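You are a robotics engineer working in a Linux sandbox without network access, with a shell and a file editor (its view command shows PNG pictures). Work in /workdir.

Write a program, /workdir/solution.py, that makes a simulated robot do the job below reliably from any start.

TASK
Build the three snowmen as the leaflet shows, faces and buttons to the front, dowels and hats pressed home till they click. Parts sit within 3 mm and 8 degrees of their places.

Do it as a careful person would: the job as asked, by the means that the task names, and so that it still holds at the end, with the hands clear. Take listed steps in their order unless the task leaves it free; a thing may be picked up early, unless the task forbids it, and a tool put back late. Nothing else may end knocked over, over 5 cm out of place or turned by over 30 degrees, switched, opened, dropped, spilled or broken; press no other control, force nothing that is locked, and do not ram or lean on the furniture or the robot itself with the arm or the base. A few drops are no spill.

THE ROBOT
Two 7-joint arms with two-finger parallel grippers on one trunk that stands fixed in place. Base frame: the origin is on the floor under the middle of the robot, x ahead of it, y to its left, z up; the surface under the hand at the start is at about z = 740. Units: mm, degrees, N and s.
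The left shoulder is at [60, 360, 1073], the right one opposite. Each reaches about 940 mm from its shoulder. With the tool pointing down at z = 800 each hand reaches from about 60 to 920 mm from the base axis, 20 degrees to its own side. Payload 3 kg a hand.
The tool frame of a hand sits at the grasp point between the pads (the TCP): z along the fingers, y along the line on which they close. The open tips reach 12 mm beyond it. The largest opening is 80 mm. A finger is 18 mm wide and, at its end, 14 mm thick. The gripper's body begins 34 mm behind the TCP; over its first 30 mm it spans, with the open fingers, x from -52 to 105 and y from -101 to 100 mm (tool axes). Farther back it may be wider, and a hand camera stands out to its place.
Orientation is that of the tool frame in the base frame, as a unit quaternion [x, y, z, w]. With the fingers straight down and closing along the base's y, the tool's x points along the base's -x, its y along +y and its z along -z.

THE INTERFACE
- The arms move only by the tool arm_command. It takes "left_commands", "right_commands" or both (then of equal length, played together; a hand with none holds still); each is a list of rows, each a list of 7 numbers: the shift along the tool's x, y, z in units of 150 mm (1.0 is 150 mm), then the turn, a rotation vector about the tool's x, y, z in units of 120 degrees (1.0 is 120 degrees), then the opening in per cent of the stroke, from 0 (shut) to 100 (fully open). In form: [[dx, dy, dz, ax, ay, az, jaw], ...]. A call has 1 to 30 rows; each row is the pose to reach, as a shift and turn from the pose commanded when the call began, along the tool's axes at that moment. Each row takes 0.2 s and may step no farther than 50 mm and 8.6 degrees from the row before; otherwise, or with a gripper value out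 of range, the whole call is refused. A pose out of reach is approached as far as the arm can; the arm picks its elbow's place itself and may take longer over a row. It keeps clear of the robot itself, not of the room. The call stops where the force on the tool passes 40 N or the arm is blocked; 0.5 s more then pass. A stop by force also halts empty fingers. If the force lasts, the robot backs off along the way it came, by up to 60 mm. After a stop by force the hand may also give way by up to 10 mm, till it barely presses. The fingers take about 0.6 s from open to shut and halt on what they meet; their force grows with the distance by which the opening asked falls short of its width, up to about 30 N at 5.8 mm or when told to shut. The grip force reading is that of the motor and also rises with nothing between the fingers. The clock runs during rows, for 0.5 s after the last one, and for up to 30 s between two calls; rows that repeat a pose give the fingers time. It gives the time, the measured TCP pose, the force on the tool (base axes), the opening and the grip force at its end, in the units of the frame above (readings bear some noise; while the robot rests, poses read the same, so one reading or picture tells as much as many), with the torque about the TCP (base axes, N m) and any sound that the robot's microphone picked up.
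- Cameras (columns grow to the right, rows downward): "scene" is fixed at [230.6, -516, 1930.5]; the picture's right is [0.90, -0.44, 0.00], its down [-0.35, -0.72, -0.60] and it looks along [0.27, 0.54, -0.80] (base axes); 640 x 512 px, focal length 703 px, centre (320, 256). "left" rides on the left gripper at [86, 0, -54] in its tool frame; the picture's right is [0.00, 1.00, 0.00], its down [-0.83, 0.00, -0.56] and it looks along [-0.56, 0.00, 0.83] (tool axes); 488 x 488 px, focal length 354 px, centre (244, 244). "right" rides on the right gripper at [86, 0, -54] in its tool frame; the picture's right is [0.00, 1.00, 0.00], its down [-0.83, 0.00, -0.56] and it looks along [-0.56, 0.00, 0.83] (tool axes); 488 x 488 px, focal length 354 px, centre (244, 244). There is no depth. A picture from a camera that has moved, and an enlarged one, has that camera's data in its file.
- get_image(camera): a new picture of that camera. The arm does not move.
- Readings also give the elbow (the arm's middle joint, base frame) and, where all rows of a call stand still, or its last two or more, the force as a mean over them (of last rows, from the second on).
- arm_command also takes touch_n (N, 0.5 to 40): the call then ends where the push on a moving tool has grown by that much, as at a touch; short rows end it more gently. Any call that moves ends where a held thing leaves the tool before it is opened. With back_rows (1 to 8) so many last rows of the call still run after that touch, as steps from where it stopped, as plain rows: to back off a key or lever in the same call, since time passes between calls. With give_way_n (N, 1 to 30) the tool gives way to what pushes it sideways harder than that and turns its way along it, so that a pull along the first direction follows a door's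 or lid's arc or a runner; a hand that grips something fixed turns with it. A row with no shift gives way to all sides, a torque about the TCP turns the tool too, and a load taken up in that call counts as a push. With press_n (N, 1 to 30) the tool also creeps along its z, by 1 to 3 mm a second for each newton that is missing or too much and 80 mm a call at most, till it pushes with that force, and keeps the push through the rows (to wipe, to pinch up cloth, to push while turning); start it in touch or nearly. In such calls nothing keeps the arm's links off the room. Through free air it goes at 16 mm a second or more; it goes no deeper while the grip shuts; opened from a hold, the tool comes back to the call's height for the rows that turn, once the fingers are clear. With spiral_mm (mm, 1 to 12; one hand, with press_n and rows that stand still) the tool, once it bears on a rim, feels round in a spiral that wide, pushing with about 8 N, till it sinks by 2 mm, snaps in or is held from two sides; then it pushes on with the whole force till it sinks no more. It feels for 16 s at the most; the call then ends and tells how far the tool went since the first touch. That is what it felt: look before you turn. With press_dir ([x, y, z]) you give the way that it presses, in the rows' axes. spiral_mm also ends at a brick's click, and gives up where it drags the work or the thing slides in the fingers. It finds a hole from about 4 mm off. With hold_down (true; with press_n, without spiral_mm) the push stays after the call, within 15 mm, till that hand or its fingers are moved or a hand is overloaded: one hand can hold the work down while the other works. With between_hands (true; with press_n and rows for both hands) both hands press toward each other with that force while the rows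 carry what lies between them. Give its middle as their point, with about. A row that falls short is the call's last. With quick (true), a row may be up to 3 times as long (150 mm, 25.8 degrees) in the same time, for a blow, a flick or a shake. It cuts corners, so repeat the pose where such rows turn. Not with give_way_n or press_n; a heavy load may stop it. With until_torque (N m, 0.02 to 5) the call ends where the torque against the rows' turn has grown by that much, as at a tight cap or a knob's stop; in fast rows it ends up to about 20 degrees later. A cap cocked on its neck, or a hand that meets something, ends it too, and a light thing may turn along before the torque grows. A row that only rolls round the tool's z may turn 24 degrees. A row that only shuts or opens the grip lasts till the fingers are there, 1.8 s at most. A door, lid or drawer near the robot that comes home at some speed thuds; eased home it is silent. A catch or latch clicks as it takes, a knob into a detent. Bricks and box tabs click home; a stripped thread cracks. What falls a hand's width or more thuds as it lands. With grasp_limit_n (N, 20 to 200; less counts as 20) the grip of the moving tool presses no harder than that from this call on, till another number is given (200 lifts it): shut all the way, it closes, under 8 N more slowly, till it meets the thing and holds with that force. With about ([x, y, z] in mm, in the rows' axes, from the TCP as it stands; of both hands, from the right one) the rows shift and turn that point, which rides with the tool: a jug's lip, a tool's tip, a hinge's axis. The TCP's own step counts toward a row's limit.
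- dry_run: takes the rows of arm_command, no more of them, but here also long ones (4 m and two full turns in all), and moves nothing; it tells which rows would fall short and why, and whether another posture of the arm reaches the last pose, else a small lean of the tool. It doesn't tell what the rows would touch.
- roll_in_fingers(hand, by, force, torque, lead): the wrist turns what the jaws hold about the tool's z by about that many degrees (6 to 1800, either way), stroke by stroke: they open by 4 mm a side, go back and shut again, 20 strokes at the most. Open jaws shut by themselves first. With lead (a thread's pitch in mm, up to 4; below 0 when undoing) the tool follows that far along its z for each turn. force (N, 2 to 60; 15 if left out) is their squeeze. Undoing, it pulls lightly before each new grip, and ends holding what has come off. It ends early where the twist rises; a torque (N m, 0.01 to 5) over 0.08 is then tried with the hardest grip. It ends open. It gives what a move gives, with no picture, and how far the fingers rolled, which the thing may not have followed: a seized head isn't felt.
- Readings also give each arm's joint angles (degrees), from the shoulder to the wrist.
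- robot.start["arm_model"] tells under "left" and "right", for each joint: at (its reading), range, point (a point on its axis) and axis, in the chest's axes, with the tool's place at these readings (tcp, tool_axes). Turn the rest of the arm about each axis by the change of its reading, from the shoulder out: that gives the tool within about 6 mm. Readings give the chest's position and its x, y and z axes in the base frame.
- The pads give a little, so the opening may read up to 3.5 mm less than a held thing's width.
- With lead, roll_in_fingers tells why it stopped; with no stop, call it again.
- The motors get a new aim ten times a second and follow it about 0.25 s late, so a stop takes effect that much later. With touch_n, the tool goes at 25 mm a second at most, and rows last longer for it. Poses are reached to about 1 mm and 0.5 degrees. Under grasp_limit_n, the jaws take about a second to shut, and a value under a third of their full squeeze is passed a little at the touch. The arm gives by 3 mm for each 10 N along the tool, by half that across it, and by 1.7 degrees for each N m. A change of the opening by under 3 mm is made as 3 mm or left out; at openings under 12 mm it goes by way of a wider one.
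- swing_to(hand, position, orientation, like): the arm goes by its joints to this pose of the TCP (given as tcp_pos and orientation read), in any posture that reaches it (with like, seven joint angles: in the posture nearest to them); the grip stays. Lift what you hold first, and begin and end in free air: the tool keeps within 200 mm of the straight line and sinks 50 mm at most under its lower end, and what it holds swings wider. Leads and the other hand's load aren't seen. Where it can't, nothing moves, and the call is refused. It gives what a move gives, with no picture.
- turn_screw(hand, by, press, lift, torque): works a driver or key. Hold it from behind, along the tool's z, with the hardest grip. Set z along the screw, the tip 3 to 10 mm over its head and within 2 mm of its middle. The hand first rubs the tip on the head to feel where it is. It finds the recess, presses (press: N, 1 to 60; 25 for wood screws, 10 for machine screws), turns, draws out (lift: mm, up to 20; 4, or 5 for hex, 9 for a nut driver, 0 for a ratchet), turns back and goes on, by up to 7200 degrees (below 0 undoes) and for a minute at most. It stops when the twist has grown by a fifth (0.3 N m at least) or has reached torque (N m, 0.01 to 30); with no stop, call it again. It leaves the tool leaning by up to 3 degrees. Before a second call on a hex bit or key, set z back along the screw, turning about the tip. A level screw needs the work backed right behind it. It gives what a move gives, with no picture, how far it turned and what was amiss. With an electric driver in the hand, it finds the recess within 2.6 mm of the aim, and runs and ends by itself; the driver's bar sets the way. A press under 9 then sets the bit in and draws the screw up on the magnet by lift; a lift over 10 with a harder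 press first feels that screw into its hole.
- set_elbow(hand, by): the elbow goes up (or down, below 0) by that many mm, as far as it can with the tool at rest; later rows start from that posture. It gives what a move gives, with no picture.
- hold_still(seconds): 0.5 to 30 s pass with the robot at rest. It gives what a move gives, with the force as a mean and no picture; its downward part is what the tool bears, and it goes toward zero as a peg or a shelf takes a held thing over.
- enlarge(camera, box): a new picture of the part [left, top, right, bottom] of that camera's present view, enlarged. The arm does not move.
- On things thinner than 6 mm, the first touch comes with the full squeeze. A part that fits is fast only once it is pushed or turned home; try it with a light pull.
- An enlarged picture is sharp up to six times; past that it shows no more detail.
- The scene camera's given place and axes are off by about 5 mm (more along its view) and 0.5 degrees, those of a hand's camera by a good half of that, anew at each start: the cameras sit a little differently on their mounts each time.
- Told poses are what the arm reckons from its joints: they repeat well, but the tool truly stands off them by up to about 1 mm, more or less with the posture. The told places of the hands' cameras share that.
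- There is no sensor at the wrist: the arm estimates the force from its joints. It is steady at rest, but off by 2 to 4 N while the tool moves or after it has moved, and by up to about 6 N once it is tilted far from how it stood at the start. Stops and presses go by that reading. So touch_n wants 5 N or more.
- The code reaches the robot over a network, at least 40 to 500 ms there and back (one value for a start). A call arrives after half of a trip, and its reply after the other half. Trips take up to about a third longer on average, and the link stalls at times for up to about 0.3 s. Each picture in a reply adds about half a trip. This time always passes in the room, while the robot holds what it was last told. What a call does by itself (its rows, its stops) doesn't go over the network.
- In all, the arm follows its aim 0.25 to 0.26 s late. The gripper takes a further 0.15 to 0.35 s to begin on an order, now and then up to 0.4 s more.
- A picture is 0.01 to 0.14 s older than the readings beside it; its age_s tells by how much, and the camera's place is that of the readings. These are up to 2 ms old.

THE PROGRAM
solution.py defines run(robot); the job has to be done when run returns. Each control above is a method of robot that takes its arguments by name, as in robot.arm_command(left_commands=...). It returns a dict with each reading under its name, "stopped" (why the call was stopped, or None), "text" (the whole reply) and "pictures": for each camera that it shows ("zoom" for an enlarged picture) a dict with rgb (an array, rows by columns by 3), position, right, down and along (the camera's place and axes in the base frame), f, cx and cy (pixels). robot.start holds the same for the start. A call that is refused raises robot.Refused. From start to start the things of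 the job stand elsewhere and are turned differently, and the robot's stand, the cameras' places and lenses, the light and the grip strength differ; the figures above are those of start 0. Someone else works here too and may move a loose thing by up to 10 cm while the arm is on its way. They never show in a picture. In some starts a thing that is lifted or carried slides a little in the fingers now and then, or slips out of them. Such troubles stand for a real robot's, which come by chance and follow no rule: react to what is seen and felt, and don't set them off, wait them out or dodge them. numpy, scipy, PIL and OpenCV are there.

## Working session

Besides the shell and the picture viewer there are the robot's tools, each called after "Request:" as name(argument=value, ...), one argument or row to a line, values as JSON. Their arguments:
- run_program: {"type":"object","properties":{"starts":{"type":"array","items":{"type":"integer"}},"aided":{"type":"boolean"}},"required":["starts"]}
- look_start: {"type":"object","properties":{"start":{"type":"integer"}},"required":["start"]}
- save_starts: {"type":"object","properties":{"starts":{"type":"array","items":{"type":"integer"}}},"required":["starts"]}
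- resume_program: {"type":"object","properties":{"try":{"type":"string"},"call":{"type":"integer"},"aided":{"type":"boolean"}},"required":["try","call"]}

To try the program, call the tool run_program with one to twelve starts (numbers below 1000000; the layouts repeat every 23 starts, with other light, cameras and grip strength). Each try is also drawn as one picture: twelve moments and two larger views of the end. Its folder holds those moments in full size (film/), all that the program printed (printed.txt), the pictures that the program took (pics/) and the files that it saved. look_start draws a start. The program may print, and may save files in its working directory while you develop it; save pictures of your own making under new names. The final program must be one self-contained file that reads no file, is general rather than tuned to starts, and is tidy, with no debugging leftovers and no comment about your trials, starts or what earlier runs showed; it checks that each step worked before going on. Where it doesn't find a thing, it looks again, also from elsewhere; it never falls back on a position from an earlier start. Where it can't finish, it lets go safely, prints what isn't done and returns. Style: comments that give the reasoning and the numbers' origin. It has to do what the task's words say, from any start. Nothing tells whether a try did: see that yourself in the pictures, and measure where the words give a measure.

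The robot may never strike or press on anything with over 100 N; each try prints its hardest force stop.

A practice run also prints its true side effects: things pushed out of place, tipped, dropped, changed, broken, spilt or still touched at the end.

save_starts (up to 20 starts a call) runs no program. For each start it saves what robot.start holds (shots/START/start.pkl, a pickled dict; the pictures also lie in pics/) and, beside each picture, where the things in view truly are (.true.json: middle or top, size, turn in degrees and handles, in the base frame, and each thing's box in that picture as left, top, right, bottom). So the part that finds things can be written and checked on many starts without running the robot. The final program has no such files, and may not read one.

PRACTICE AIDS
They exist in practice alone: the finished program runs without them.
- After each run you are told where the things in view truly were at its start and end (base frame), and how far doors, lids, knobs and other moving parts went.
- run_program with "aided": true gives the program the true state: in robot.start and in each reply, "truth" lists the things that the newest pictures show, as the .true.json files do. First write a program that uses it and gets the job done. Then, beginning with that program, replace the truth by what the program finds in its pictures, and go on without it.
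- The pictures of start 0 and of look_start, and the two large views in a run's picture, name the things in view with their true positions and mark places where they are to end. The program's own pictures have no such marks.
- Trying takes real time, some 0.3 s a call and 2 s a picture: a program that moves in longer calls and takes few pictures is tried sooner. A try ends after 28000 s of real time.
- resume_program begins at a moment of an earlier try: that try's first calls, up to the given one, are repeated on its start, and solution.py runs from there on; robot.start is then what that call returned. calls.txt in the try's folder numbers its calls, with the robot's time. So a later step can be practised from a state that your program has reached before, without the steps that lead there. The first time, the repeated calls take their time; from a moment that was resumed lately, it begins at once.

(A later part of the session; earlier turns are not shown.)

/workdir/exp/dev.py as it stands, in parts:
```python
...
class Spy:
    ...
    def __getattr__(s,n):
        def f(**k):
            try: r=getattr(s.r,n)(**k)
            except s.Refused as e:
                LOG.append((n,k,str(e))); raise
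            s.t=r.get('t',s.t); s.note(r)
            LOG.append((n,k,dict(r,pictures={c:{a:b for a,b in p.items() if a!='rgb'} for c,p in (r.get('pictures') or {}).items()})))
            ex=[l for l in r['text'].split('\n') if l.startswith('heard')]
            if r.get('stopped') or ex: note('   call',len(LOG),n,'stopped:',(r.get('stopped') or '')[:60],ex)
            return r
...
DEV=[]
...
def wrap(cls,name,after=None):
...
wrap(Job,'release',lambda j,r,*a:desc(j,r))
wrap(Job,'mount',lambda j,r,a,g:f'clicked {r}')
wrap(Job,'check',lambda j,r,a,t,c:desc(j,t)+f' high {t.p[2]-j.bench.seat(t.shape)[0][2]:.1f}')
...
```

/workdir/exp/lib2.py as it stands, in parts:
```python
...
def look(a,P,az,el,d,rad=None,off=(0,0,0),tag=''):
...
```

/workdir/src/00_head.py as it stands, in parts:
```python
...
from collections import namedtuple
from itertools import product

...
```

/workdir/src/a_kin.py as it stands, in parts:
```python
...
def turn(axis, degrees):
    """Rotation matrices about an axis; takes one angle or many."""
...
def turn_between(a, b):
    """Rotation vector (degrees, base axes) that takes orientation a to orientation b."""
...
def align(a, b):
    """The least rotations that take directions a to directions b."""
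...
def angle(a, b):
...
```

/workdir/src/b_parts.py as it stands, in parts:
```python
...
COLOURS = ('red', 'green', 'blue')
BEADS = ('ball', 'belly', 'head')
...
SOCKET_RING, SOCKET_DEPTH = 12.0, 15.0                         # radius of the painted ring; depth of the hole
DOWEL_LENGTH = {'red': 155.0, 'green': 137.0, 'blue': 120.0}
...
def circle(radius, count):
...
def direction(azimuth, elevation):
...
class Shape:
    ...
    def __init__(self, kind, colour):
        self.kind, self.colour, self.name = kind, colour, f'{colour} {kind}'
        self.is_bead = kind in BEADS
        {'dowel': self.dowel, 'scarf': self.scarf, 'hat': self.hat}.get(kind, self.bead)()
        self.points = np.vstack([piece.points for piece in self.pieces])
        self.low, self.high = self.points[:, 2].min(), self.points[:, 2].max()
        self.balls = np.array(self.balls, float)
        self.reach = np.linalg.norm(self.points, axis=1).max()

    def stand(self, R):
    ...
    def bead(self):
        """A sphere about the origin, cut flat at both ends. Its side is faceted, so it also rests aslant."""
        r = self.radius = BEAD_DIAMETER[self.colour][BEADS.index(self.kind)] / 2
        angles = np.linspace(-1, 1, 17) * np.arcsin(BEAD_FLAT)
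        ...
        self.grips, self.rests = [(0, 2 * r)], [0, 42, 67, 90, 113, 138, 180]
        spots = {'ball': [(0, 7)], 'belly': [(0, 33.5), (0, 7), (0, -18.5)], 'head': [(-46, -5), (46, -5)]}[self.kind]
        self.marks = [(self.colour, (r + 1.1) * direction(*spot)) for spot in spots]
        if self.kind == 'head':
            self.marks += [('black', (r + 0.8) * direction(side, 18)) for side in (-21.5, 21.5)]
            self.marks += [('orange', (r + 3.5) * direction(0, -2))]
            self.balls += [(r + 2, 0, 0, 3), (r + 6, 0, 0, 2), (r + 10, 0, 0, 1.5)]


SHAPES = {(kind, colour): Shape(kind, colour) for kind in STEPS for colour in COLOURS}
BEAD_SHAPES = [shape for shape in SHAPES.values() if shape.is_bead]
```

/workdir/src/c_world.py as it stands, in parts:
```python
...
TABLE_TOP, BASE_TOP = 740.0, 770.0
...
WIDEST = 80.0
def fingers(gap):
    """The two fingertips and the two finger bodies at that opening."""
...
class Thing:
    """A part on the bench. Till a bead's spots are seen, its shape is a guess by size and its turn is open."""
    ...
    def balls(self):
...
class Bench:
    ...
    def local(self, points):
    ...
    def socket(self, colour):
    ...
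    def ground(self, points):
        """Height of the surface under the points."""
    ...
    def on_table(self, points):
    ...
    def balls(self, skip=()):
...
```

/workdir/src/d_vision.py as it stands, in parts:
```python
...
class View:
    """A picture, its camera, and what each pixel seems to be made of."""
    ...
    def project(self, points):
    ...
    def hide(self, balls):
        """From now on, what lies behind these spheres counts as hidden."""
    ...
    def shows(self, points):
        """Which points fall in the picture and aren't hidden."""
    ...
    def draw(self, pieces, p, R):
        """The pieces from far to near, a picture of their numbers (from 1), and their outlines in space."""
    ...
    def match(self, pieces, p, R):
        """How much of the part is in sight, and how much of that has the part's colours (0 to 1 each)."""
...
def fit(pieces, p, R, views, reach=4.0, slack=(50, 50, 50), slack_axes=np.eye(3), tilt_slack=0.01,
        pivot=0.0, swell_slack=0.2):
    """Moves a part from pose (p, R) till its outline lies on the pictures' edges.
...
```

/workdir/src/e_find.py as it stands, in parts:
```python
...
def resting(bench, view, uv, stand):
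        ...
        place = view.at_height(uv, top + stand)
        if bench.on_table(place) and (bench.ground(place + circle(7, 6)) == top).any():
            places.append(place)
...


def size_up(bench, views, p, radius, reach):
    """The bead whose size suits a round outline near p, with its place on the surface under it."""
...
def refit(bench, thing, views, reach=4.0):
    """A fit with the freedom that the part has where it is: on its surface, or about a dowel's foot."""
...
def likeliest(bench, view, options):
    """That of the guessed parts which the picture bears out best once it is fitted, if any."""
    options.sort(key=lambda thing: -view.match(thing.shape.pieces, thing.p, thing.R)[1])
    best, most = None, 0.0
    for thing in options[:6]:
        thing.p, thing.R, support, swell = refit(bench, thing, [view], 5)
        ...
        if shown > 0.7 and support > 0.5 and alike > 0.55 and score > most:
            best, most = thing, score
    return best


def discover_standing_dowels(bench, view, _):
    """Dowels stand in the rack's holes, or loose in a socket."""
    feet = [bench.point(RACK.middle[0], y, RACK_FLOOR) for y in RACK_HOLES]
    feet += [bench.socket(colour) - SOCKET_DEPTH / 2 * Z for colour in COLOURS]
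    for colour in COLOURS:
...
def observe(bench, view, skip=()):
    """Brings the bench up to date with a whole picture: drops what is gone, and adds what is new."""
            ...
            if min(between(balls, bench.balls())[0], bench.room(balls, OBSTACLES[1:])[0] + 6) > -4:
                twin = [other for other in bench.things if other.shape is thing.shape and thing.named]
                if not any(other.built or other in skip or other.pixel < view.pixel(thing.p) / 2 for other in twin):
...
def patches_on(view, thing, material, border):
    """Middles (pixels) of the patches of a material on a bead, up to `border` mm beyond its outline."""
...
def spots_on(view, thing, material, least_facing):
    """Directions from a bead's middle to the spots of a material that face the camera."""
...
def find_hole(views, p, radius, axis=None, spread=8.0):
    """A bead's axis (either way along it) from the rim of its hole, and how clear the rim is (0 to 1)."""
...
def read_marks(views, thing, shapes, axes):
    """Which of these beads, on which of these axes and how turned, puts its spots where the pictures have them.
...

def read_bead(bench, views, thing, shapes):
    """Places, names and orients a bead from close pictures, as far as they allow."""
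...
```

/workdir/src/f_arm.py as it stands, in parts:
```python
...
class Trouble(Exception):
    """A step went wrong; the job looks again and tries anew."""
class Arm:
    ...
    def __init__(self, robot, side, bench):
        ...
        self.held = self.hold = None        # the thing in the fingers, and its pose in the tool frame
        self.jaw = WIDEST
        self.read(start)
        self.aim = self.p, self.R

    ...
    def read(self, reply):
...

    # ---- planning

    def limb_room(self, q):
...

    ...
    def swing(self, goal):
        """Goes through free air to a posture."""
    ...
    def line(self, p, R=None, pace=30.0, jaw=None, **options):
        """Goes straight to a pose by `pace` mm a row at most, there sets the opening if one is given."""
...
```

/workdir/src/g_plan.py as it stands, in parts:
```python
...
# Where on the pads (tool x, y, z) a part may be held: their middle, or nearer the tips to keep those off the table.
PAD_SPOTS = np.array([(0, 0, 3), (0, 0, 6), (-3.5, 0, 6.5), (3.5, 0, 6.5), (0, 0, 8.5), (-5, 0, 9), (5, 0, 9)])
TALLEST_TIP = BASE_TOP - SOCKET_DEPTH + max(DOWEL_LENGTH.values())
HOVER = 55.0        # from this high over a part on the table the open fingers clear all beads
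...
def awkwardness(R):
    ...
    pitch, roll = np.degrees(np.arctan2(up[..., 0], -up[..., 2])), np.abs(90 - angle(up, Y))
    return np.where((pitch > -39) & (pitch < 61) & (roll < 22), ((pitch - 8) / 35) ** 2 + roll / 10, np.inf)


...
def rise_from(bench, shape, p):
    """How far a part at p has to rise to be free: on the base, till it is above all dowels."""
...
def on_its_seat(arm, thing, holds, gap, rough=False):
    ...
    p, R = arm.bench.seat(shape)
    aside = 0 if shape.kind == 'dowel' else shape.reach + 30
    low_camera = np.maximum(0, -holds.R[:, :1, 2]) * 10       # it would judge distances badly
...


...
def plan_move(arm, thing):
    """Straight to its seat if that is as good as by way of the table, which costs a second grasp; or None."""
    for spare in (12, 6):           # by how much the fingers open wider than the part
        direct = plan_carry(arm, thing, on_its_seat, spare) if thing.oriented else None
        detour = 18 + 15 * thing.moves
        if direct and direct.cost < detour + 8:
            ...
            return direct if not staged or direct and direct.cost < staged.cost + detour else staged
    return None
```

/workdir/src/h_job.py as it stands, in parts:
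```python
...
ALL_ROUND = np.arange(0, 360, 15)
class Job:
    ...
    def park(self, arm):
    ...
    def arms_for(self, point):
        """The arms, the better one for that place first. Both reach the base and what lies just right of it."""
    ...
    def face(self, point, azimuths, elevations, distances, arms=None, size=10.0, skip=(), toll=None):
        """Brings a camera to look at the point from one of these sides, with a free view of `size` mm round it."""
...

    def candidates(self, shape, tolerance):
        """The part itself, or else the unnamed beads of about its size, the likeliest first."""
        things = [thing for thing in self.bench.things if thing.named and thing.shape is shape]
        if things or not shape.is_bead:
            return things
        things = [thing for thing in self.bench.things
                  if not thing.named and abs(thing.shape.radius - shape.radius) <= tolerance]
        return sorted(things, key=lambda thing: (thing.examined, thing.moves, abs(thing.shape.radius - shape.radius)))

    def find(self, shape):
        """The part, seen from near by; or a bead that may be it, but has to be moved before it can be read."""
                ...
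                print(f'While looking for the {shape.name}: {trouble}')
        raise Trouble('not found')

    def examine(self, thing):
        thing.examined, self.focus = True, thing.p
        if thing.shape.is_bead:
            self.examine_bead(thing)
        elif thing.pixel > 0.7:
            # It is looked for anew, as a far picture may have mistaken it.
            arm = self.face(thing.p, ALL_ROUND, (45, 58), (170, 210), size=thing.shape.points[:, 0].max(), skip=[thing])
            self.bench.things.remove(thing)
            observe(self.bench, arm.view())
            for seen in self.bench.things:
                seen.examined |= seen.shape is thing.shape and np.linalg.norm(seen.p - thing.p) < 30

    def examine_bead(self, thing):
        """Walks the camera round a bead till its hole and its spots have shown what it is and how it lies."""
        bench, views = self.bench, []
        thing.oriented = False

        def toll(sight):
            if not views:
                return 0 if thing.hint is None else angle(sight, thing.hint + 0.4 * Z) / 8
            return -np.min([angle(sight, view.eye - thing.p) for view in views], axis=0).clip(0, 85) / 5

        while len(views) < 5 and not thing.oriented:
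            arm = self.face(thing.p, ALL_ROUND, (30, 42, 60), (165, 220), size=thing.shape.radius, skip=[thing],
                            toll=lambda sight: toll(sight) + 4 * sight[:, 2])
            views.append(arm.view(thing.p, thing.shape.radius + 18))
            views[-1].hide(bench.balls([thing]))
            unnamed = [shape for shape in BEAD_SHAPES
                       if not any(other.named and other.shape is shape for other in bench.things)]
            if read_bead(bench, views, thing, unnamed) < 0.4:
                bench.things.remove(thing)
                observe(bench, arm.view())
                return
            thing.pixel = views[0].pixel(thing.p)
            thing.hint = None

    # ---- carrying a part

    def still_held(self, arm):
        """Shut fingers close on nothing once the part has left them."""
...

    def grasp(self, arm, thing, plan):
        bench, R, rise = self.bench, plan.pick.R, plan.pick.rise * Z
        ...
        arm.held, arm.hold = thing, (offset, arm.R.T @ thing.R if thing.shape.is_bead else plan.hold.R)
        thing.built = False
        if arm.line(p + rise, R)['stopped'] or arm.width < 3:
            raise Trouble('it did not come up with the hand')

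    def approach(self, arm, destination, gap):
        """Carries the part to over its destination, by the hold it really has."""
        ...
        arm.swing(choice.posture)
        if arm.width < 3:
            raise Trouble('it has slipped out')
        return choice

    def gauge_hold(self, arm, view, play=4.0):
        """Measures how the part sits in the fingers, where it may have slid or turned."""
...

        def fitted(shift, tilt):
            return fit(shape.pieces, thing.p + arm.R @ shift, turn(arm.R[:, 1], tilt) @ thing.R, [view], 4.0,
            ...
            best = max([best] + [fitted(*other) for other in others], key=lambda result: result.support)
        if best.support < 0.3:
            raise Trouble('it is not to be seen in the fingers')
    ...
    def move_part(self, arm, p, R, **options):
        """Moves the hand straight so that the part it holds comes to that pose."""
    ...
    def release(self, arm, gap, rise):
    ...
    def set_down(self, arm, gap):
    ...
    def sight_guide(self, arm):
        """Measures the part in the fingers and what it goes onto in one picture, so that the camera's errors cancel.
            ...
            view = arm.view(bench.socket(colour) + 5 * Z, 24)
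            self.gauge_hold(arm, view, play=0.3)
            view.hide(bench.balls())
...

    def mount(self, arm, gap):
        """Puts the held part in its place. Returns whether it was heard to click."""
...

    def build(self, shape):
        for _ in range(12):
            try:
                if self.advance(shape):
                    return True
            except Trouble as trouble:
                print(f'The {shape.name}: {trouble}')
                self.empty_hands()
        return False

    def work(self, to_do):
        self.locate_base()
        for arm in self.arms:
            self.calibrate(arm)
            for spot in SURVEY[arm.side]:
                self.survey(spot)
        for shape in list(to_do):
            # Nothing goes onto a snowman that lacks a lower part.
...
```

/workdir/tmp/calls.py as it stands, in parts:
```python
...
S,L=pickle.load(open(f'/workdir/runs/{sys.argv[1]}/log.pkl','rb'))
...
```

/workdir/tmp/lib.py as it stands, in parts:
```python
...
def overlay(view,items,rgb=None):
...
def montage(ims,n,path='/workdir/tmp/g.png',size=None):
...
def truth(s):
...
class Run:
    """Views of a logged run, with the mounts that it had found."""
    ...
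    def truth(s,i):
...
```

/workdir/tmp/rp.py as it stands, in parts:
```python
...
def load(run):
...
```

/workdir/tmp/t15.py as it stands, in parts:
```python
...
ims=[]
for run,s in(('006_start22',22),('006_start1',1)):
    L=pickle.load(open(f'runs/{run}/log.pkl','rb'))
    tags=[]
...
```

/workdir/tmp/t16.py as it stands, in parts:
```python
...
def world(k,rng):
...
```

View /workdir/tmp/g.png

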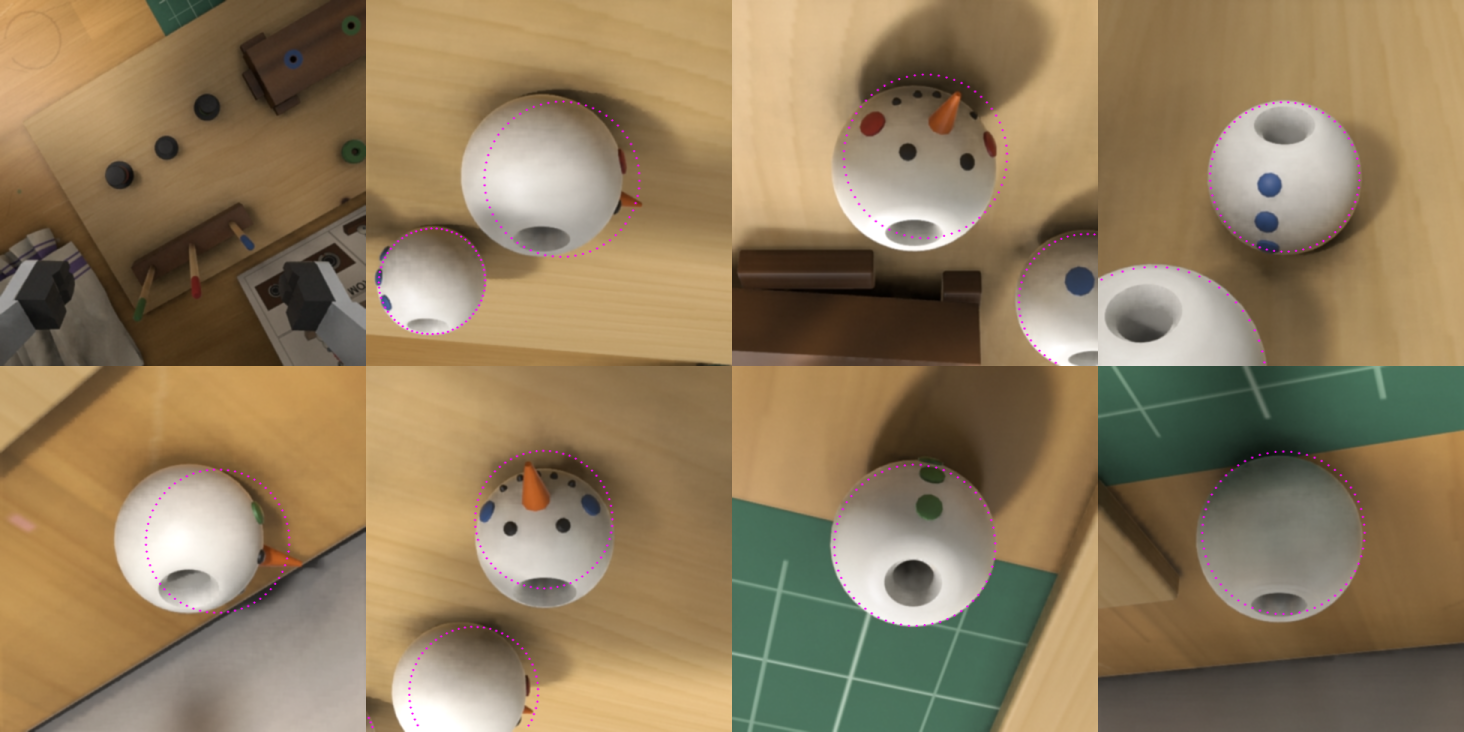

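```bash
cd /workdir
cat > tmp/ed.py <<'E'
def sub(path,a,b):
    path='/workdir/src/'+path
    s=open(path).read(); assert s.count(a)==1,(path,s.count(a),a); open(path,'w').write(s.replace(a,b))
def cut(path,a,b,new):
    path='/workdir/src/'+path
    s=open(path).read(); i=s.index(a); j=s.index(b,i) if b else len(s); open(path,'w').write(s[:i]+new+s[j:])
E
python3 - <<'E'
exec(open('/workdir/tmp/ed.py').read())
sub('b_parts.py',"        self.reach = np.linalg.norm(self.points, axis=1).max()\n","        self.radius = self.points[:, 0].max()\n")
sub('b_parts.py',"r = self.radius = BEAD","r = BEAD")
sub('b_parts.py',"        self.is_bead = kind in BEADS\n","        self.is_bead, self.clicks = kind in BEADS, kind in ('dowel', 'hat')\n")
sub('g_plan.py',"shape.reach + 30","shape.radius + 32")
sub('g_plan.py',"(-5, 0, 9), (5, 0, 9)])","(-5, 0, 9), (5, 0, 9),\n                      (-6, 0, 9.8), (6, 0, 9.8)])")
sub('g_plan.py',"(pitch < 61)","(pitch < 67)")
sub('g_plan.py',"if thing.oriented else None\n        detour","if thing.named and thing.oriented else None\n        detour")
sub('e_find.py',"""        if bench.on_table(place) and (bench.ground(place + circle(7, 6)) == top).any():""",
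"""        if bench.on_table(place) and bench.ground(place) <= top and (bench.ground(place + circle(7, 6)) == top).any():""")
sub('e_find.py',"""    options.sort(key=lambda thing: -view.match(thing.shape.pieces, thing.p, thing.R)[1])
    best, most = None, 0.0
""","""    options.sort(key=lambda thing: -view.match(thing.shape.pieces, thing.p, thing.R)[1] - (thing.R[2, 2] > 0.95))
    best, most = None, 0.0
""")
sub('e_find.py',"options[:6]","options[:8]")
sub('e_find.py',"""            best, most = thing, score
    return best
""","""            best, most = thing, score
    if best and best.shape.kind == 'hat':
        # Only the band tells whose hat it is; from above it hardly shows.
        pieces, labels, _ = view.draw(best.shape.pieces, best.p, best.R)
        band = view.share[best.shape.colour][labels == 1 + pieces.index(best.shape.pieces[1])]
        best.named = band.sum() > max(25, 0.4 * len(band))
    return best
""")
sub('e_find.py',"if other.shape is thing.shape and thing.named]","if other.shape is thing.shape and thing.named and other.named]")
cut('e_find.py',"def read_bead(",None,'''def centred(view, thing):
    """Shifts the camera so that the bead is just where it is believed to be; two postures differ by a millimetre."""
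    slack_axes = align(Z, view.eye - thing.p)
    result = fit(thing.shape.pieces, thing.p, thing.R, [view], 3.0, (3, 3, 0.01), slack_axes, swell_slack=0.5)
    view.eye = view.eye + (thing.p - result.p) * (result.support > 0.4)


def read_bead(bench, views, thing, shapes):
    """Places, names and orients a bead from close pictures, as far as they allow. Returns the outline's support."""
    if thing.named:
        thing.p, _, support, _ = refit(bench, thing, views)
    else:
        support, shape, p = size_up(bench, views, thing.p, thing.shape.radius, 4)
        thing.shape, thing.p = (shape, p) if shape else (thing.shape, thing.p)
    views = [copy(view) for view in views]
    for view in views:
        centred(view, thing)
    axis, clear = find_hole(views, thing.p, thing.shape.radius)
    if support < 0.4 or clear < 0.3:
        return support
    # A bead that is nearly upright stands on a flat end, so exactly upright.
    axis = Z if abs(axis[2]) > 0.97 else axis * np.sign(axis[2])
    thing.R = align(Z, axis)
    shapes = [thing.shape] if thing.named else [shape for shape in shapes if abs(shape.radius - thing.shape.radius) < 2.6]
    readings = read_marks(views, thing, shapes, (axis, -axis))
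    if readings and readings[0][0] > 0:
        (score, shape, R), rival = readings[0], readings[1][0]
        thing.hint = R[:, 0]
        # Spots seen at the bead's limb are placed badly, and don't tell top from bottom.
        if min(angle(R[:, 0], view.eye - thing.p) for view in views) < 62 and score > max(0.45, rival + 0.6):
            thing.shape, thing.R, thing.named, thing.oriented = shape, R, True, True
    return support
''')
sub('00_head.py',"from itertools","from copy import copy\nfrom itertools")

cut('h_job.py',"    def candidates(","    def find(",'''    def candidates(self, shape, tolerance):
        """The part itself, or else the unnamed ones of its sort and about its size, the likeliest first."""
        things = [thing for thing in self.bench.things if thing.named and thing.shape is shape]
        if things or shape.kind in ('dowel', 'scarf'):
            return things
        things = [thing for thing in self.bench.things if not thing.named and thing.shape.is_bead == shape.is_bead
                  and abs(thing.shape.radius - shape.radius) <= (tolerance if shape.is_bead else np.inf)]
        return sorted(things, key=lambda thing: (thing.examined, thing.moves, abs(thing.shape.radius - shape.radius)))

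''')
sub('h_job.py',"""        raise Trouble('not found')
""","""        return None
""")
cut('h_job.py',"    def examine(","    # ---- carrying",'''    def examine(self, thing):
        thing.examined, self.focus = True, thing.p
        if thing.shape.is_bead:
            self.examine_bead(thing)
        elif thing.pixel > 0.7 or not thing.named:
            # It is looked for anew, as a far picture may have mistaken it.
            arm = self.face(thing.p, ALL_ROUND, (42, 52), (170, 210), size=thing.shape.radius, skip=[thing])
            self.bench.things.remove(thing)
            observe(self.bench, arm.view())
            for seen in self.bench.things:
                if seen.shape.kind == thing.shape.kind and np.linalg.norm(seen.p - thing.p) < 30:
                    seen.examined, seen.moves = True, thing.moves

    def examine_bead(self, thing):
        """Walks the camera round a bead till its hole and its spots have shown what it is and how it lies."""
        bench, views = self.bench, []
        thing.oriented = False

        def toll(sight):
            """Toward the face if there is a hint of it, and away from the sides seen already."""
            novelty = np.min([85 + 0 * sight[:, 0]] + [angle(sight, view.eye - thing.p) for view in views], axis=0)
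            if thing.hint is None:
                return -novelty / 5 + 4 * sight[:, 2]
            return -np.minimum(novelty, 25) / 2 + angle(sight, thing.hint + 0.5 * Z) / 5

        while len(views) < 5 and not thing.oriented:
            arm = self.face(thing.p, ALL_ROUND, (30, 42, 60), (165, 220), size=thing.shape.radius, skip=[thing], toll=toll)
            views.append(arm.view(thing.p, thing.shape.radius + 18))
            views[-1].hide(bench.balls([thing]))
            thing.hint, thing.pixel = None, 0.4
            unnamed = [shape for shape in BEAD_SHAPES
                       if not any(other.named and other.shape is shape for other in bench.things)]
            if read_bead(bench, views, thing, unnamed) < 0.4:
                bench.things.remove(thing)
                observe(bench, arm.view())
                return

''')
cut('h_job.py',"    def still_held(","    def grasp(","")
cut('h_job.py',"        thing.built = False\n","    def approach(",'''        arm.gripped = arm.width

    def lift(self, arm, rise):
        """Guarded, since a part that sticks on its dowel would take the light base with it."""
        arm.line(arm.aim[0] + rise * Z, **({'touch_n': 9} if rise > HOVER else {}))
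        if arm.has_lost() or arm.aim[0][2] > arm.p[2] + 5 or self.engaged(arm.held):
            raise Trouble('it did not come up with the hand')

''')
sub('h_job.py',"""        if arm.width < 3:
            raise Trouble('it has slipped out')""","""        if arm.has_lost():
            raise Trouble('it has slipped out')""")
sub('f_arm.py',"""        self.jaw = WIDEST
""","""        self.jaw = self.gripped = WIDEST    # the opening asked for, and that read at the last grasp
""")
sub('f_arm.py',"""    # ---- planning
""",'''    def has_lost(self):
        """Shut fingers close further once the part has left them."""
        return self.width < 0.55 * self.gripped

    # ---- planning
''')
cut('h_job.py',"        def fitted(shift, tilt):","        if best.support < 0.3:",'''        def fitted(play, shift=np.zeros(3), tilt=0):
            return fit(shape.pieces, thing.p + arm.R @ shift, turn(arm.R[:, 1], tilt) @ thing.R, [view], 4.0,
                       (play, min(play, 1.2), play), arm.R, tilt_slack=0.01 if shape.is_bead else 4)

        # One picture shows distance badly, so the hold is trusted unless a slid one fits clearly better.
        best = fitted(0.6 if may_have_slid else 0.2)
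        if may_have_slid:
            starts = [(np.zeros(3), 0)] if best.support > 0.6 else product(
                [(x, 0, z) for x in (-7, 0, 7) for z in (-7, 0, 7)], [0] if shape.is_bead else (-12, -6, 0, 6, 12))
            slid = max((fitted(5.0, *start) for start in starts), key=lambda result: result.support)
            best = slid if slid.support > best.support + 0.08 else best
''')
sub('h_job.py',"def gauge_hold(self, arm, view, play=4.0):","def gauge_hold(self, arm, view, may_have_slid=True):")
sub('h_job.py',"self.gauge_hold(arm, view, play=0.3)","self.gauge_hold(arm, view, may_have_slid=False)")
cut('h_job.py',"    def mount(","    def build(",'''    def engaged(self, thing):
        """Whether a part is on its dowel, or a dowel in its socket."""
        shape, seat = thing.shape, self.bench.seat(thing.shape)[0]
        mouth = BASE_TOP if shape.kind == 'dowel' else BASE_TOP - SOCKET_DEPTH + DOWEL_LENGTH[shape.colour]
        return np.linalg.norm((thing.p - seat)[:2]) < 7 and seat[2] - 5 < thing.p[2] < mouth - shape.low - 2

    def enter(self, arm, gap):
        """Brings the held part onto its dowel, or the dowel into its socket. Returns the direction it came from."""
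        thing = arm.held
        shape, (seat, front) = thing.shape, self.bench.seat(thing.shape)
        for _ in range(3):
            choice = self.approach(arm, on_its_seat, gap)
            mouth, axis = self.sight_guide(arm)
            R = align(Z, axis) @ front if shape.is_bead else align(thing.R[:, 2], axis) @ thing.R
            entry = mouth - shape.low * axis
            self.move_part(arm, entry + max(thing.p[2] - entry[2], 5) * axis, R)
            self.move_part(arm, entry - 6 * axis, R, pace=2, touch_n=7)
            if arm.has_lost():
                raise Trouble('it has slipped out')
            if self.engaged(thing):
                return axis
            # It stands on the rim: up again, and a new look.
            self.move_part(arm, entry + (seat[2] + choice.rise - entry[2]) * Z, R)
        raise Trouble('it does not go in')

    def settle(self, arm, axis, gap):
        """Takes an engaged part down to its seat and lets go. Returns whether it was heard to click."""
        thing = arm.held
        shape, (seat, front) = thing.shape, self.bench.seat(thing.shape)
        R = arm.aim[1] @ arm.hold[1]
        aim = arm.aim[0] + arm.aim[1] @ arm.hold[0]
        home, R = aim - axis * (aim[2] - seat[2]) / axis[2], align(Z, axis) @ front if shape.is_bead else R
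        # The arm yields 0.6 mm for each newton, so a press has to aim well beyond the seat. The second
        # one goes so far that the palm takes over if a dowel slides in the fingers.
        pushes = [(20, 20), (45 if shape.kind == 'dowel' else 25, 30)] if shape.clicks else [(1.5, 8), (6, 16)]
        for beyond, force in pushes:
            reply = self.move_part(arm, home - beyond * axis, R, pace=2 if shape.clicks else 5, touch_n=force)
            clicked = 'snap' in reply['text']
            if clicked or not shape.clicks and thing.p[2] < seat[2] + 2 or arm.has_lost():
                break
        arm.aim = arm.p, arm.R
        self.release(arm, gap, rise_from(self.bench, shape, seat) + max(0, home[2] - thing.p[2]))
        thing.p, thing.R, self.focus = home, R, seat
        return clicked

    def check(self, arm, thing, clicked):
        """Looks from the front whether the part sits at its height and, if it is a bead, looks ahead."""
        bench, shape = self.bench, thing.shape
        seat, front = bench.seat(shape)
        stack = [thing] + [other for other in bench.things if other.built and other.shape.colour == shape.colour]
        arm = self.face(thing.p, (-20, 0, 20), (15, 25, 35), (170, 220, 280), [arm, arm.other], shape.radius, stack,
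                        toll=lambda sight: angle(sight, front[:, 0] + 0.3 * Z) / 8)
        view = arm.view(thing.p, shape.radius + 20)
        view.hide(bench.balls(stack))
        result = max((fit(shape.pieces, thing.p + up * Z, thing.R, [view], 4.0, (0.7, 0.7, 8)) for up in (0, 7)),
                     key=lambda result: result.support)
        if result.support < 0.3 and not clicked:
            bench.things.remove(thing)
            raise Trouble('it is not on its snowman')
        if not clicked:
            thing.p = result.p
        high, turned = thing.p[2] - seat[2], 0.0
        if shape.is_bead:
            centred(view, thing)
            score, _, thing.R = read_marks([view], thing, [shape], (Z, -Z))[0]
            thing.examined = score > 0.3
            turned = np.linalg.norm(turn_between(thing.R, front)) if thing.examined else 180
        # Well within what the task allows, to leave room for the error of this measure.
        if high > 2.3 or turned > 4.5:
            raise Trouble(f'it sits {high:.1f} mm high and {turned:.0f} degrees turned')
        thing.built = True

    def advance(self, thing):
        """One grasp: the part goes to its seat, or to the table to be taken better. Returns whether it is built in."""
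        for arm in self.arms_for(thing.p):
            self.park(arm.other)
            plan = plan_move(arm, thing)
            if plan:
                break
        else:
            thing.examined, thing.pixel, thing.moves = False, np.inf, thing.moves + 1
            raise Trouble('no grasp is free')
        # What is on its dowel already and only sits high or a little turned is put right where it is.
        in_place = self.engaged(thing) and (
            not thing.shape.is_bead or np.linalg.norm(turn_between(thing.R, self.bench.seat(thing.shape)[1])) < 40)
        self.grasp(arm, thing, plan)
        if not in_place:
            self.lift(arm, plan.pick.rise)
            if plan.destination is on_the_table:
                self.set_down(arm, plan.gap)
                return False
        axis = thing.R[:, 2] if in_place else self.enter(arm, plan.gap)
        self.check(arm, thing, self.settle(arm, axis, plan.gap))
        return True

    def put_back(self, arm, gap):
        """Takes the part back the way it came."""
        arm.swing(arm.pick.posture)
        arm.line(arm.pick.p, arm.pick.R, touch_n=7)
        self.release(arm, gap, arm.pick.rise)

    def empty_hand(self, arm):
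        """After a trouble: notes it if the part has slipped out, and else sets it down."""
        thing, gap = arm.held, arm.gripped + 12
        for way_out in self.set_down, self.put_back, None:
            arm.read(self.robot.hold_still(seconds=1))
            thing.examined, thing.pixel, self.focus = False, np.inf, thing.p
            if arm.has_lost() or self.engaged(thing) or not way_out:
                if not arm.has_lost():
                    arm.line(arm.p - (arm.p[2] - TABLE_TOP) * Z, touch_n=7)
                self.bench.things.remove(self.release(arm, gap, HOVER))
                return
            try:
                return way_out(arm, gap)
            except Trouble as trouble:
                print(f'While setting down the {thing.shape.name}: {trouble}')

''')
cut('h_job.py',"    def build(","    def work(",'''    def build(self, shape):
        for _ in range(10):
            thing = self.find(shape)
            if not thing:
                print(f'The {shape.name} is not to be found.')
                break
            try:
                if self.advance(thing):
                    return True
            except Trouble as trouble:
                print(f'The {shape.name}: {trouble}')
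                for arm in self.arms:
                    if arm.held:
                        self.empty_hand(arm)
        return False

''')
sub('h_job.py',"        arm.gripped = arm.width\n","        arm.gripped, arm.pick = arm.width, plan.pick._replace(p=p)\n")
sub('f_arm.py',"        self.jaw = self.gripped","        self.pick = None                    # where and how it was taken\n        self.jaw = self.gripped")
s=open('/workdir/exp/dev.py').read()
s=s.replace("wrap(Job,'mount',lambda j,r,a,g:f'clicked {r}')","wrap(Job,'enter');wrap(Job,'lift');wrap(Job,'settle',lambda j,r,*a:f'clicked {r}')")
s=s.replace("""            try: r=getattr(s.r,n)(**k)
""","""            if s.t>LIMIT[0] or sum('TROUBLE' in l for l in DEV)>LIMIT[1]: raise RuntimeError('dev limit')
            try: r=getattr(s.r,n)(**k)
""").replace("LOG=[]","LOG=[];LIMIT=[1200,6]")
open('/workdir/exp/dev.py','w').write(s)
E
cat > tmp/t18.py <<'E'
exec(open('/workdir/tmp/lib.py').read())
r=Run('010_start0');b=r.bench
for name,a,z in(('red buttoned ball',427,429),('green buttoned ball',510,512),('red buttoned belly',513,515),('blue buttoned ball',528,536),('red cheeked head',537,542),('blue buttoned belly',543,545),('green cheeked head',546,548),('blue cheeked head',549,550),('green buttoned belly',600,605)):
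    T=r.truth(z)[name];w=name.split();sh=SHAPES[w[2],w[0]];p=np.array(T['centre'])-(w[2]=='head')*5*direction(T['yaw']-90,0)
    th=Thing(sh,p+[1,1,0],np.eye(3));vs=[]
    for i in range(a,z+1):
        if r.L[i-1][0]!='enlarge': continue
        vs.append(r.view(i));sup=read_bead(b,vs,th,BEAD_SHAPES)
        ax,cl=find_hole(vs,th.p,th.shape.radius);rd=read_marks(vs,th,[sh],(Z,-Z))
        yaw=(np.degrees(np.arctan2(th.R[1,0],th.R[0,0]))+90+180)%360-180
        print(f"{name:21s} {i} sup {sup:.2f} cl {cl:.2f} ax {angle(ax,Z):.1f} {[round(x[0],1) for x in rd]} {th.shape.name:11s} {th.oriented} tilt {angle(th.R[:,2],Z):.0f} yaw {yaw:.1f}/{T['yaw']} dp {th.p-p}")
b.things=[]
for i in (16,18,20,31): observe(b,r.view(i))
print([(t.shape.name+'?'*(not t.named),b.local(t.p).round().astype(int).tolist()) for t in b.things if not t.shape.is_bead])
E
python3 tmp/t18.py | sed 's/np.float64//g'
```

```text
red buttoned ball     429 sup 0.83 cl 0.69 ax 0.5 [(0.7), (-1.0)] red ball    True tilt 0 yaw -51.5/-52.0 dp [0.59 0.13 0.59]
green buttoned ball   512 sup 0.85 cl 0.74 ax 1.2 [(0.5), (-1.0)] green ball  True tilt 0 yaw -106.0/-106.0 dp [-0.74  0.05  0.86]
red buttoned belly    515 sup 0.82 cl 0.91 ax 0.9 [(0.8), (-0.3)] red belly   True tilt 0 yaw 79.0/79.0 dp [0.99 1.72 0.93]
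blue buttoned ball    529 sup 0.88 cl 0.95 ax 1.3 [(0.4), (-1.0)] blue ball   False tilt 0 yaw 90.0/-167.0 dp [-0.7   1.45  0.14]
blue buttoned ball    531 sup 0.78 cl 0.86 ax 1.1 [(0.2), (-1.0)] blue ball   False tilt 0 yaw 90.0/-167.0 dp [-0.51  1.55 -0.05]
blue buttoned ball    533 sup 0.78 cl 0.95 ax 1.0 [(0.4), (-1.0)] blue ball   True tilt 0 yaw -167.0/-167.0 dp [-0.5   1.53 -0.04]
blue buttoned ball    536 sup 0.69 cl 0.93 ax 1.3 [(0.6), (-1.0)] blue ball   True tilt 0 yaw -167.0/-167.0 dp [-0.47  1.22 -0.2 ]
red cheeked head      540 sup 0.78 cl 0.94 ax 0.8 [(0.4), (0.0)] red head    False tilt 0 yaw 90.0/162.0 dp [-0.05 -0.45  0.75]
red cheeked head      542 sup 0.66 cl 0.83 ax 1.4 [(3.1), (-0.3)] red head    True tilt 0 yaw 162.0/162.0 dp [-0.82 -0.54  0.93]
blue buttoned belly   545 sup 0.82 cl 0.84 ax 0.4 [(1.6), (-0.8)] blue belly  True tilt 0 yaw -12.5/-13.0 dp [-0.07 -0.08 -0.12]
green cheeked head    548 sup 0.84 cl 0.56 ax 2.6 [(0.6), (0.1)] blue belly  False tilt 0 yaw 90.0/-156.0 dp [ 1.16 -1.08  0.91]
blue cheeked head     550 sup 0.83 cl 0.82 ax 2.0 [(3.3), (-0.0)] blue head   True tilt 0 yaw -53.0/-53.0 dp [1.32 0.29 0.56]
green buttoned belly  602 sup 0.90 cl 0.96 ax 1.1 [(0.5), (0.1)] blue ball   False tilt 0 yaw 90.0/-177.0 dp [-0.64  1.07  1.17]
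green buttoned belly  605 sup 0.61 cl 0.86 ax 5.5 [(1.6), (-0.4)] blue ball   False tilt 0 yaw 90.0/-177.0 dp [1.04 0.52 1.2 ]
[('red scarf', [145, 3, 760]), ('green scarf', [147, -67, 760]), ('blue scarf', [145, 72, 760]), ('red dowel', [146, -318, 892]), ('green dowel', [147, -379, 874]), ('blue dowel', [147, -258, 857]), ('blue hat?', [-1, -211, 755]), ('blue hat?', [17, -283, 764]), ('red hat?', [17, -358, 768]), ('blue hat?', [273, -263, 751])]
```

```bash
cd /workdir && cat > tmp/t19.py <<'E'
exec(open('/workdir/tmp/lib.py').read())
def show(name,v,T):
    w=name.split();sh=SHAPES[w[2],w[0]];p=np.array(T['centre'])-(w[2]=='head')*5*direction(T['yaw']-90,0)*(1 if T['tilt']==0 else -1)
    th=Thing(sh,p,np.eye(3))
    for _ in range(3): centred(v,th)
    out=[]
    for m,h in((w[0],1.1),('black',.8),('orange',3.5)):
        for uv in patches_on(v,th,m,1):
            ray=v.ray(uv);near=v.eye+ray*(ray@(p-v.eye))-p;r=sh.radius+h;f=np.sqrt(max(0,1-near@near/r**2));d=near/r-f*ray
            if f>.35 and abs(d[2])<.8: out.append((m[:2],round((np.degrees(np.arctan2(d[1],d[0]))-T['yaw']+90+T['tilt']+180)%360-180,1),round(np.degrees(np.arcsin(d[2]))*(1 if T['tilt']==0 else -1),1),round(f,1)))
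    if out: print(name,round(np.degrees(np.arcsin(-v.axes[2,2]))),out)
r=Run('010_start0')
for name,a,z in(('red buttoned ball',427,429),('green buttoned ball',510,512),('red buttoned belly',513,515),('blue buttoned ball',528,536),('red cheeked head',537,542),('blue buttoned belly',543,545),('blue cheeked head',549,550),('green buttoned belly',600,605)):
    for i in range(a,z+1):
        if r.L[i-1][0]=='enlarge': show(name,r.view(i),r.truth(z)[name])
for run,s in(('006_start22',22),('006_start1',1)):
    for l in pickle.load(open(f'runs/{run}/log.pkl','rb')):
        T=truth(s).get(l['tag'])
        if T and T['tilt'] in(0,180): show(l['tag'],View(l,white=np.full(3,185.)),T)
E
python3 tmp/t19.py | sed 's/np.float64//g; s/[()]//g'
```

```text
red buttoned ball 30 ['re', 0.5, 8.7, 0.9]
green buttoned ball 30 ['gr', 0.2, 8.8, 0.9]
red buttoned belly 42 ['re', -0.9, -12.3, 0.4, 're', -0.3, 9.6, 0.7, 're', -0.3, 36.1, 1.0, 'bl', 0.1, 0.3, 0.6, 'or', -4.3, -6.3, 0.5]
blue buttoned ball 30 ['bl', 0.4, 9.2, 0.9]
blue buttoned ball 30 ['bl', -3.3, 10.5, 0.5]
red cheeked head 30 ['re', 45.0, -2.7, 0.7, 're', -41.5, -0.4, 0.4, 'bl', 14.9, -28.4, 0.4, 'bl', -0.1, -30.7, 0.4, 'bl', 30.0, -20.3, 0.6, 'bl', 22.0, 19.7, 1.0, 'bl', -21.3, 19.8, 0.8, 'or', 2.8, -2.2, 0.8, 'or', -3.2, -1.1, 0.8]
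blue buttoned belly 42 ['bl', 0.5, 36.0, 1.0, 'bl', 0.5, 9.3, 0.8, 'bl', 0.8, -15.1, 0.5]
blue cheeked head 30 ['bl', -43.6, -1.0, 0.6, 'bl', 42.5, -0.7, 0.5, 'bl', -22.0, 19.8, 0.9, 'bl', 21.4, 19.7, 0.9, 'or', -0.2, -0.4, 0.8]
green buttoned belly 60 ['gr', -0.1, 10.3, 0.6, 'gr', -0.0, 36.9, 0.9]
green buttoned belly 30 ['bl', 178.3, -28.2, 0.4]
red cheeked head 48 ['re', -45.7, -2.1, 0.6, 'bl', -22.0, 19.1, 0.9, 'bl', 21.6, 19.8, 0.6, 'or', -3.9, 5.7, 0.6]
green buttoned ball 48 ['gr', 0.2, 9.0, 0.7]
green buttoned belly 48 ['gr', 0.6, 5.4, 0.5, 'gr', 0.3, -20.5, 0.9]
green cheeked head 48 ['gr', 43.8, -1.1, 0.4, 'gr', -44.4, -0.9, 0.4, 'bl', 21.0, 19.2, 0.8, 'bl', -22.3, 19.8, 0.8, 'or', -0.3, 3.8, 0.7]
blue buttoned ball 48 ['bl', -0.1, 9.9, 0.8]
red buttoned belly 48 ['re', 0.1, -15.0, 0.4, 're', 0.4, 9.8, 0.7, 're', 0.4, 36.6, 1.0]
green buttoned ball 48 ['gr', -1.0, 4.3, 0.5, 'bl', -52.8, -2.8, 0.5]
green buttoned belly 48 ['gr', 0.3, -15.5, 0.5, 'gr', 0.5, 9.4, 0.8, 'gr', -0.3, 35.8, 1.0]
blue buttoned ball 48 ['bl', -0.1, 10.2, 0.8]
```

```bash
cd /workdir && python3 - <<'E'
exec(open('/workdir/tmp/ed.py').read())
sub('b_parts.py',"{'ball': [(0, 7)], 'belly': [(0, 33.5), (0, 7), (0, -18.5)], 'head': [(-46, -5), (46, -5)]}","{'ball': [(0, 8)], 'belly': [(0, 36), (0, 8), (0, -20)], 'head': [(-46, -4), (46, -4)]}")
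sub('b_parts.py',"(r + 1.1) * direction","(r + 1.8) * direction")
sub('b_parts.py',"(r + 0.8) * direction(side, 18)) for side in (-21.5, 21.5)","(r + 1) * direction(side, 19.3)) for side in (-22, 22)")
sub('b_parts.py',"(r + 3.5) * direction(0, -2)","(r + 4.2) * direction(0, -2)")
sub('e_find.py',"""            thing.shape, thing.R, thing.named, thing.oriented = shape, R, True, True
""","""            thing.shape, thing.R, thing.named, thing.oriented = shape, R, True, True
            thing.p = refit(bench, thing, views).p
""")
sub('e_find.py',"""    views = [copy(view) for view in views]
    for view in views:
        centred(view, thing)
    axis, clear = find_hole(views, thing.p, thing.shape.radius)""","""    shifted = [centred(view, thing) for view in views]
    axis, clear = find_hole(shifted, thing.p, thing.shape.radius)""")
sub('e_find.py',"read_marks(views, thing, shapes, (axis, -axis))","read_marks(shifted, thing, shapes, (axis, -axis))")
sub('e_find.py',"""    view.eye = view.eye + (thing.p - result.p) * (result.support > 0.4)
""","""    view = copy(view)
    view.eye = view.eye + (thing.p - result.p) * (result.support > 0.4)
    return view
""")
sub('e_find.py','"""Shifts the camera so that the bead is just where it is believed to be; two postures differ by a millimetre."""','"""The view, shifted so that the bead is just where it is believed to be; two postures differ by a millimetre."""')
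sub('h_job.py',"""            centred(view, thing)
            score, _, thing.R = read_marks([view],""","""            score, _, thing.R = read_marks([centred(view, thing)],""")
E
python3 tmp/t18.py | sed 's/np.float64//g' | head -13; python3 tmp/t16.py 7 | grep -A1 -B1 "green belly"; python3 - <<'E'
import sys;sys.argv=['x'];__name__='x'
exec(open('/workdir/tmp/t16.py').read())
for k,n in((7,'blue buttoned belly'),(22,'green buttoned belly')):
    b,L,R,th=world(k,np.random.default_rng(k));w=n.split();x=th[SHAPES[w[2],w[0]]]
    print(k,b.origin,b.local(x.p),truth(k)[n]['tilt'],[(t.shape.name,b.local(t.p).round()) for t in b.things if 0<np.linalg.norm(t.p-x.p)<90])
E
```

```text
red buttoned ball     429 sup 0.83 cl 0.64 ax 1.3 [(0.8), (-1.0)] red ball    True tilt 0 yaw -51.5/-52.0 dp [ 1.4   0.96 -0.16]
green buttoned ball   512 sup 0.85 cl 0.72 ax 1.5 [(0.7), (-1.0)] green ball  True tilt 0 yaw -106.0/-106.0 dp [ 0.47 -0.28  0.14]
red buttoned belly    515 sup 0.82 cl 0.91 ax 1.1 [(1.2), (0.2)] red belly   True tilt 0 yaw 78.5/79.0 dp [0.3  2.11 0.21]
blue buttoned ball    529 sup 0.88 cl 0.95 ax 1.3 [(0.4), (-1.0)] blue ball   False tilt 0 yaw 90.0/-167.0 dp [-0.7   1.45  0.14]
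blue buttoned ball    531 sup 0.78 cl 0.86 ax 1.1 [(0.2), (-1.0)] blue ball   False tilt 0 yaw 90.0/-167.0 dp [-0.51  1.55 -0.05]
blue buttoned ball    533 sup 0.78 cl 0.95 ax 1.0 [(0.1), (-1.0)] blue ball   False tilt 0 yaw 90.0/-167.0 dp [-0.5   1.53 -0.04]
blue buttoned ball    536 sup 0.67 cl 0.93 ax 1.3 [(0.3), (-1.0)] blue ball   False tilt 0 yaw 90.0/-167.0 dp [-0.46  1.23 -0.16]
red cheeked head      540 sup 0.78 cl 0.94 ax 0.8 [(0.4), (0.0)] red head    False tilt 0 yaw 90.0/162.0 dp [-0.05 -0.45  0.75]
red cheeked head      542 sup 0.66 cl 0.85 ax 1.3 [(3.1), (0.6)] red head    True tilt 0 yaw 162.5/162.0 dp [-0.82 -0.45  0.57]
blue buttoned belly   545 sup 0.82 cl 0.84 ax 0.3 [(1.5), (-0.2)] blue belly  True tilt 0 yaw -12.0/-13.0 dp [-0.16  0.71 -0.68]
green cheeked head    548 sup 0.84 cl 0.56 ax 2.6 [(0.7), (0.0)] blue belly  False tilt 0 yaw 90.0/-156.0 dp [ 1.16 -1.08  0.91]
blue cheeked head     550 sup 0.83 cl 0.79 ax 1.9 [(2.8), (0.5)] blue head   True tilt 0 yaw -53.0/-53.0 dp [1.94 0.65 0.17]
green buttoned belly  602 sup 0.90 cl 0.96 ax 1.1 [(0.5), (0.0)] blue ball   False tilt 0 yaw 90.0/-177.0 dp [-0.64  1.07  1.17]
red belly on_its_seat cost 9.2 tilt 0 [25, 39, 0] [0. 0. 6.] -> [180, 39, 0] [  4.  86. 844.] 6.3 room 6.0 4.9 2 2 2.6s
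green belly on_its_seat cost 8.4 tilt 0 [-110, 39, 0] [0. 0. 6.] -> [0, 39, 0] [ -4.  -4. 833.] 6.2 room 6.0 4.9 2 1 1.7s
red scarf on_its_seat cost 13.8 tilt 0 [90, 36, 0] [-6.   0.   9.8] -> [135, 36, 0] [  1.  86. 874.] 2.7 room 6.0 4.7 1 1 2.9s
7 [650.  225.5   0. ] [186.   467.5  754.24] 0 [('green head', array([101., 476., 754.]))]
22 [600.  225.5   0. ] [271.   215.5  756.91] 180 []
```

```bash
cd /workdir && cat > tmp/t20.py <<'E'
exec(open('/workdir/tmp/lib.py').read())
r=Run('010_start0');ims=[]
for name,i in(('blue buttoned ball',529),('green buttoned belly',602),('red buttoned belly',515),('blue buttoned belly',545)):
    T=r.truth(i)[name];w=name.split();sh=SHAPES[w[2],w[0]];th=Thing(sh,np.array(T['centre']),np.eye(3))
    v=centred(r.view(i),th);rd=read_marks([v],th,[sh],(Z,-Z));print(name,[round(x[0],2) for x in rd],{c:len(spots_on(v,th,c,.45)) for c in COLOURS})
    im=overlay(v,[(sh.pieces,th.p,np.eye(3))])
    for m,pl in sh.marks: cv2.circle(im,tuple(v.project(th.p+rd[0][2]@pl).astype(int)),2,(255,255,0),-1)
    for uv in patches_on(v,th,w[0],2): cv2.circle(im,tuple(uv.astype(int)),2,(0,255,255),-1)
    ims.append(im[94:394,94:394])
montage(ims,4,size=380)
E
python3 tmp/t20.py
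```

```text
blue buttoned ball [np.float64(0.49), np.float64(-1.0)] {'red': 0, 'green': 0, 'blue': 1}
green buttoned belly [np.float64(0.77), np.float64(0.0)] {'red': 0, 'green': 2, 'blue': 0}
red buttoned belly [np.float64(1.17), np.float64(0.24)] {'red': 2, 'green': 0, 'blue': 0}
blue buttoned belly [np.float64(1.29), np.float64(-0.06)] {'red': 0, 'green': 0, 'blue': 2}
```

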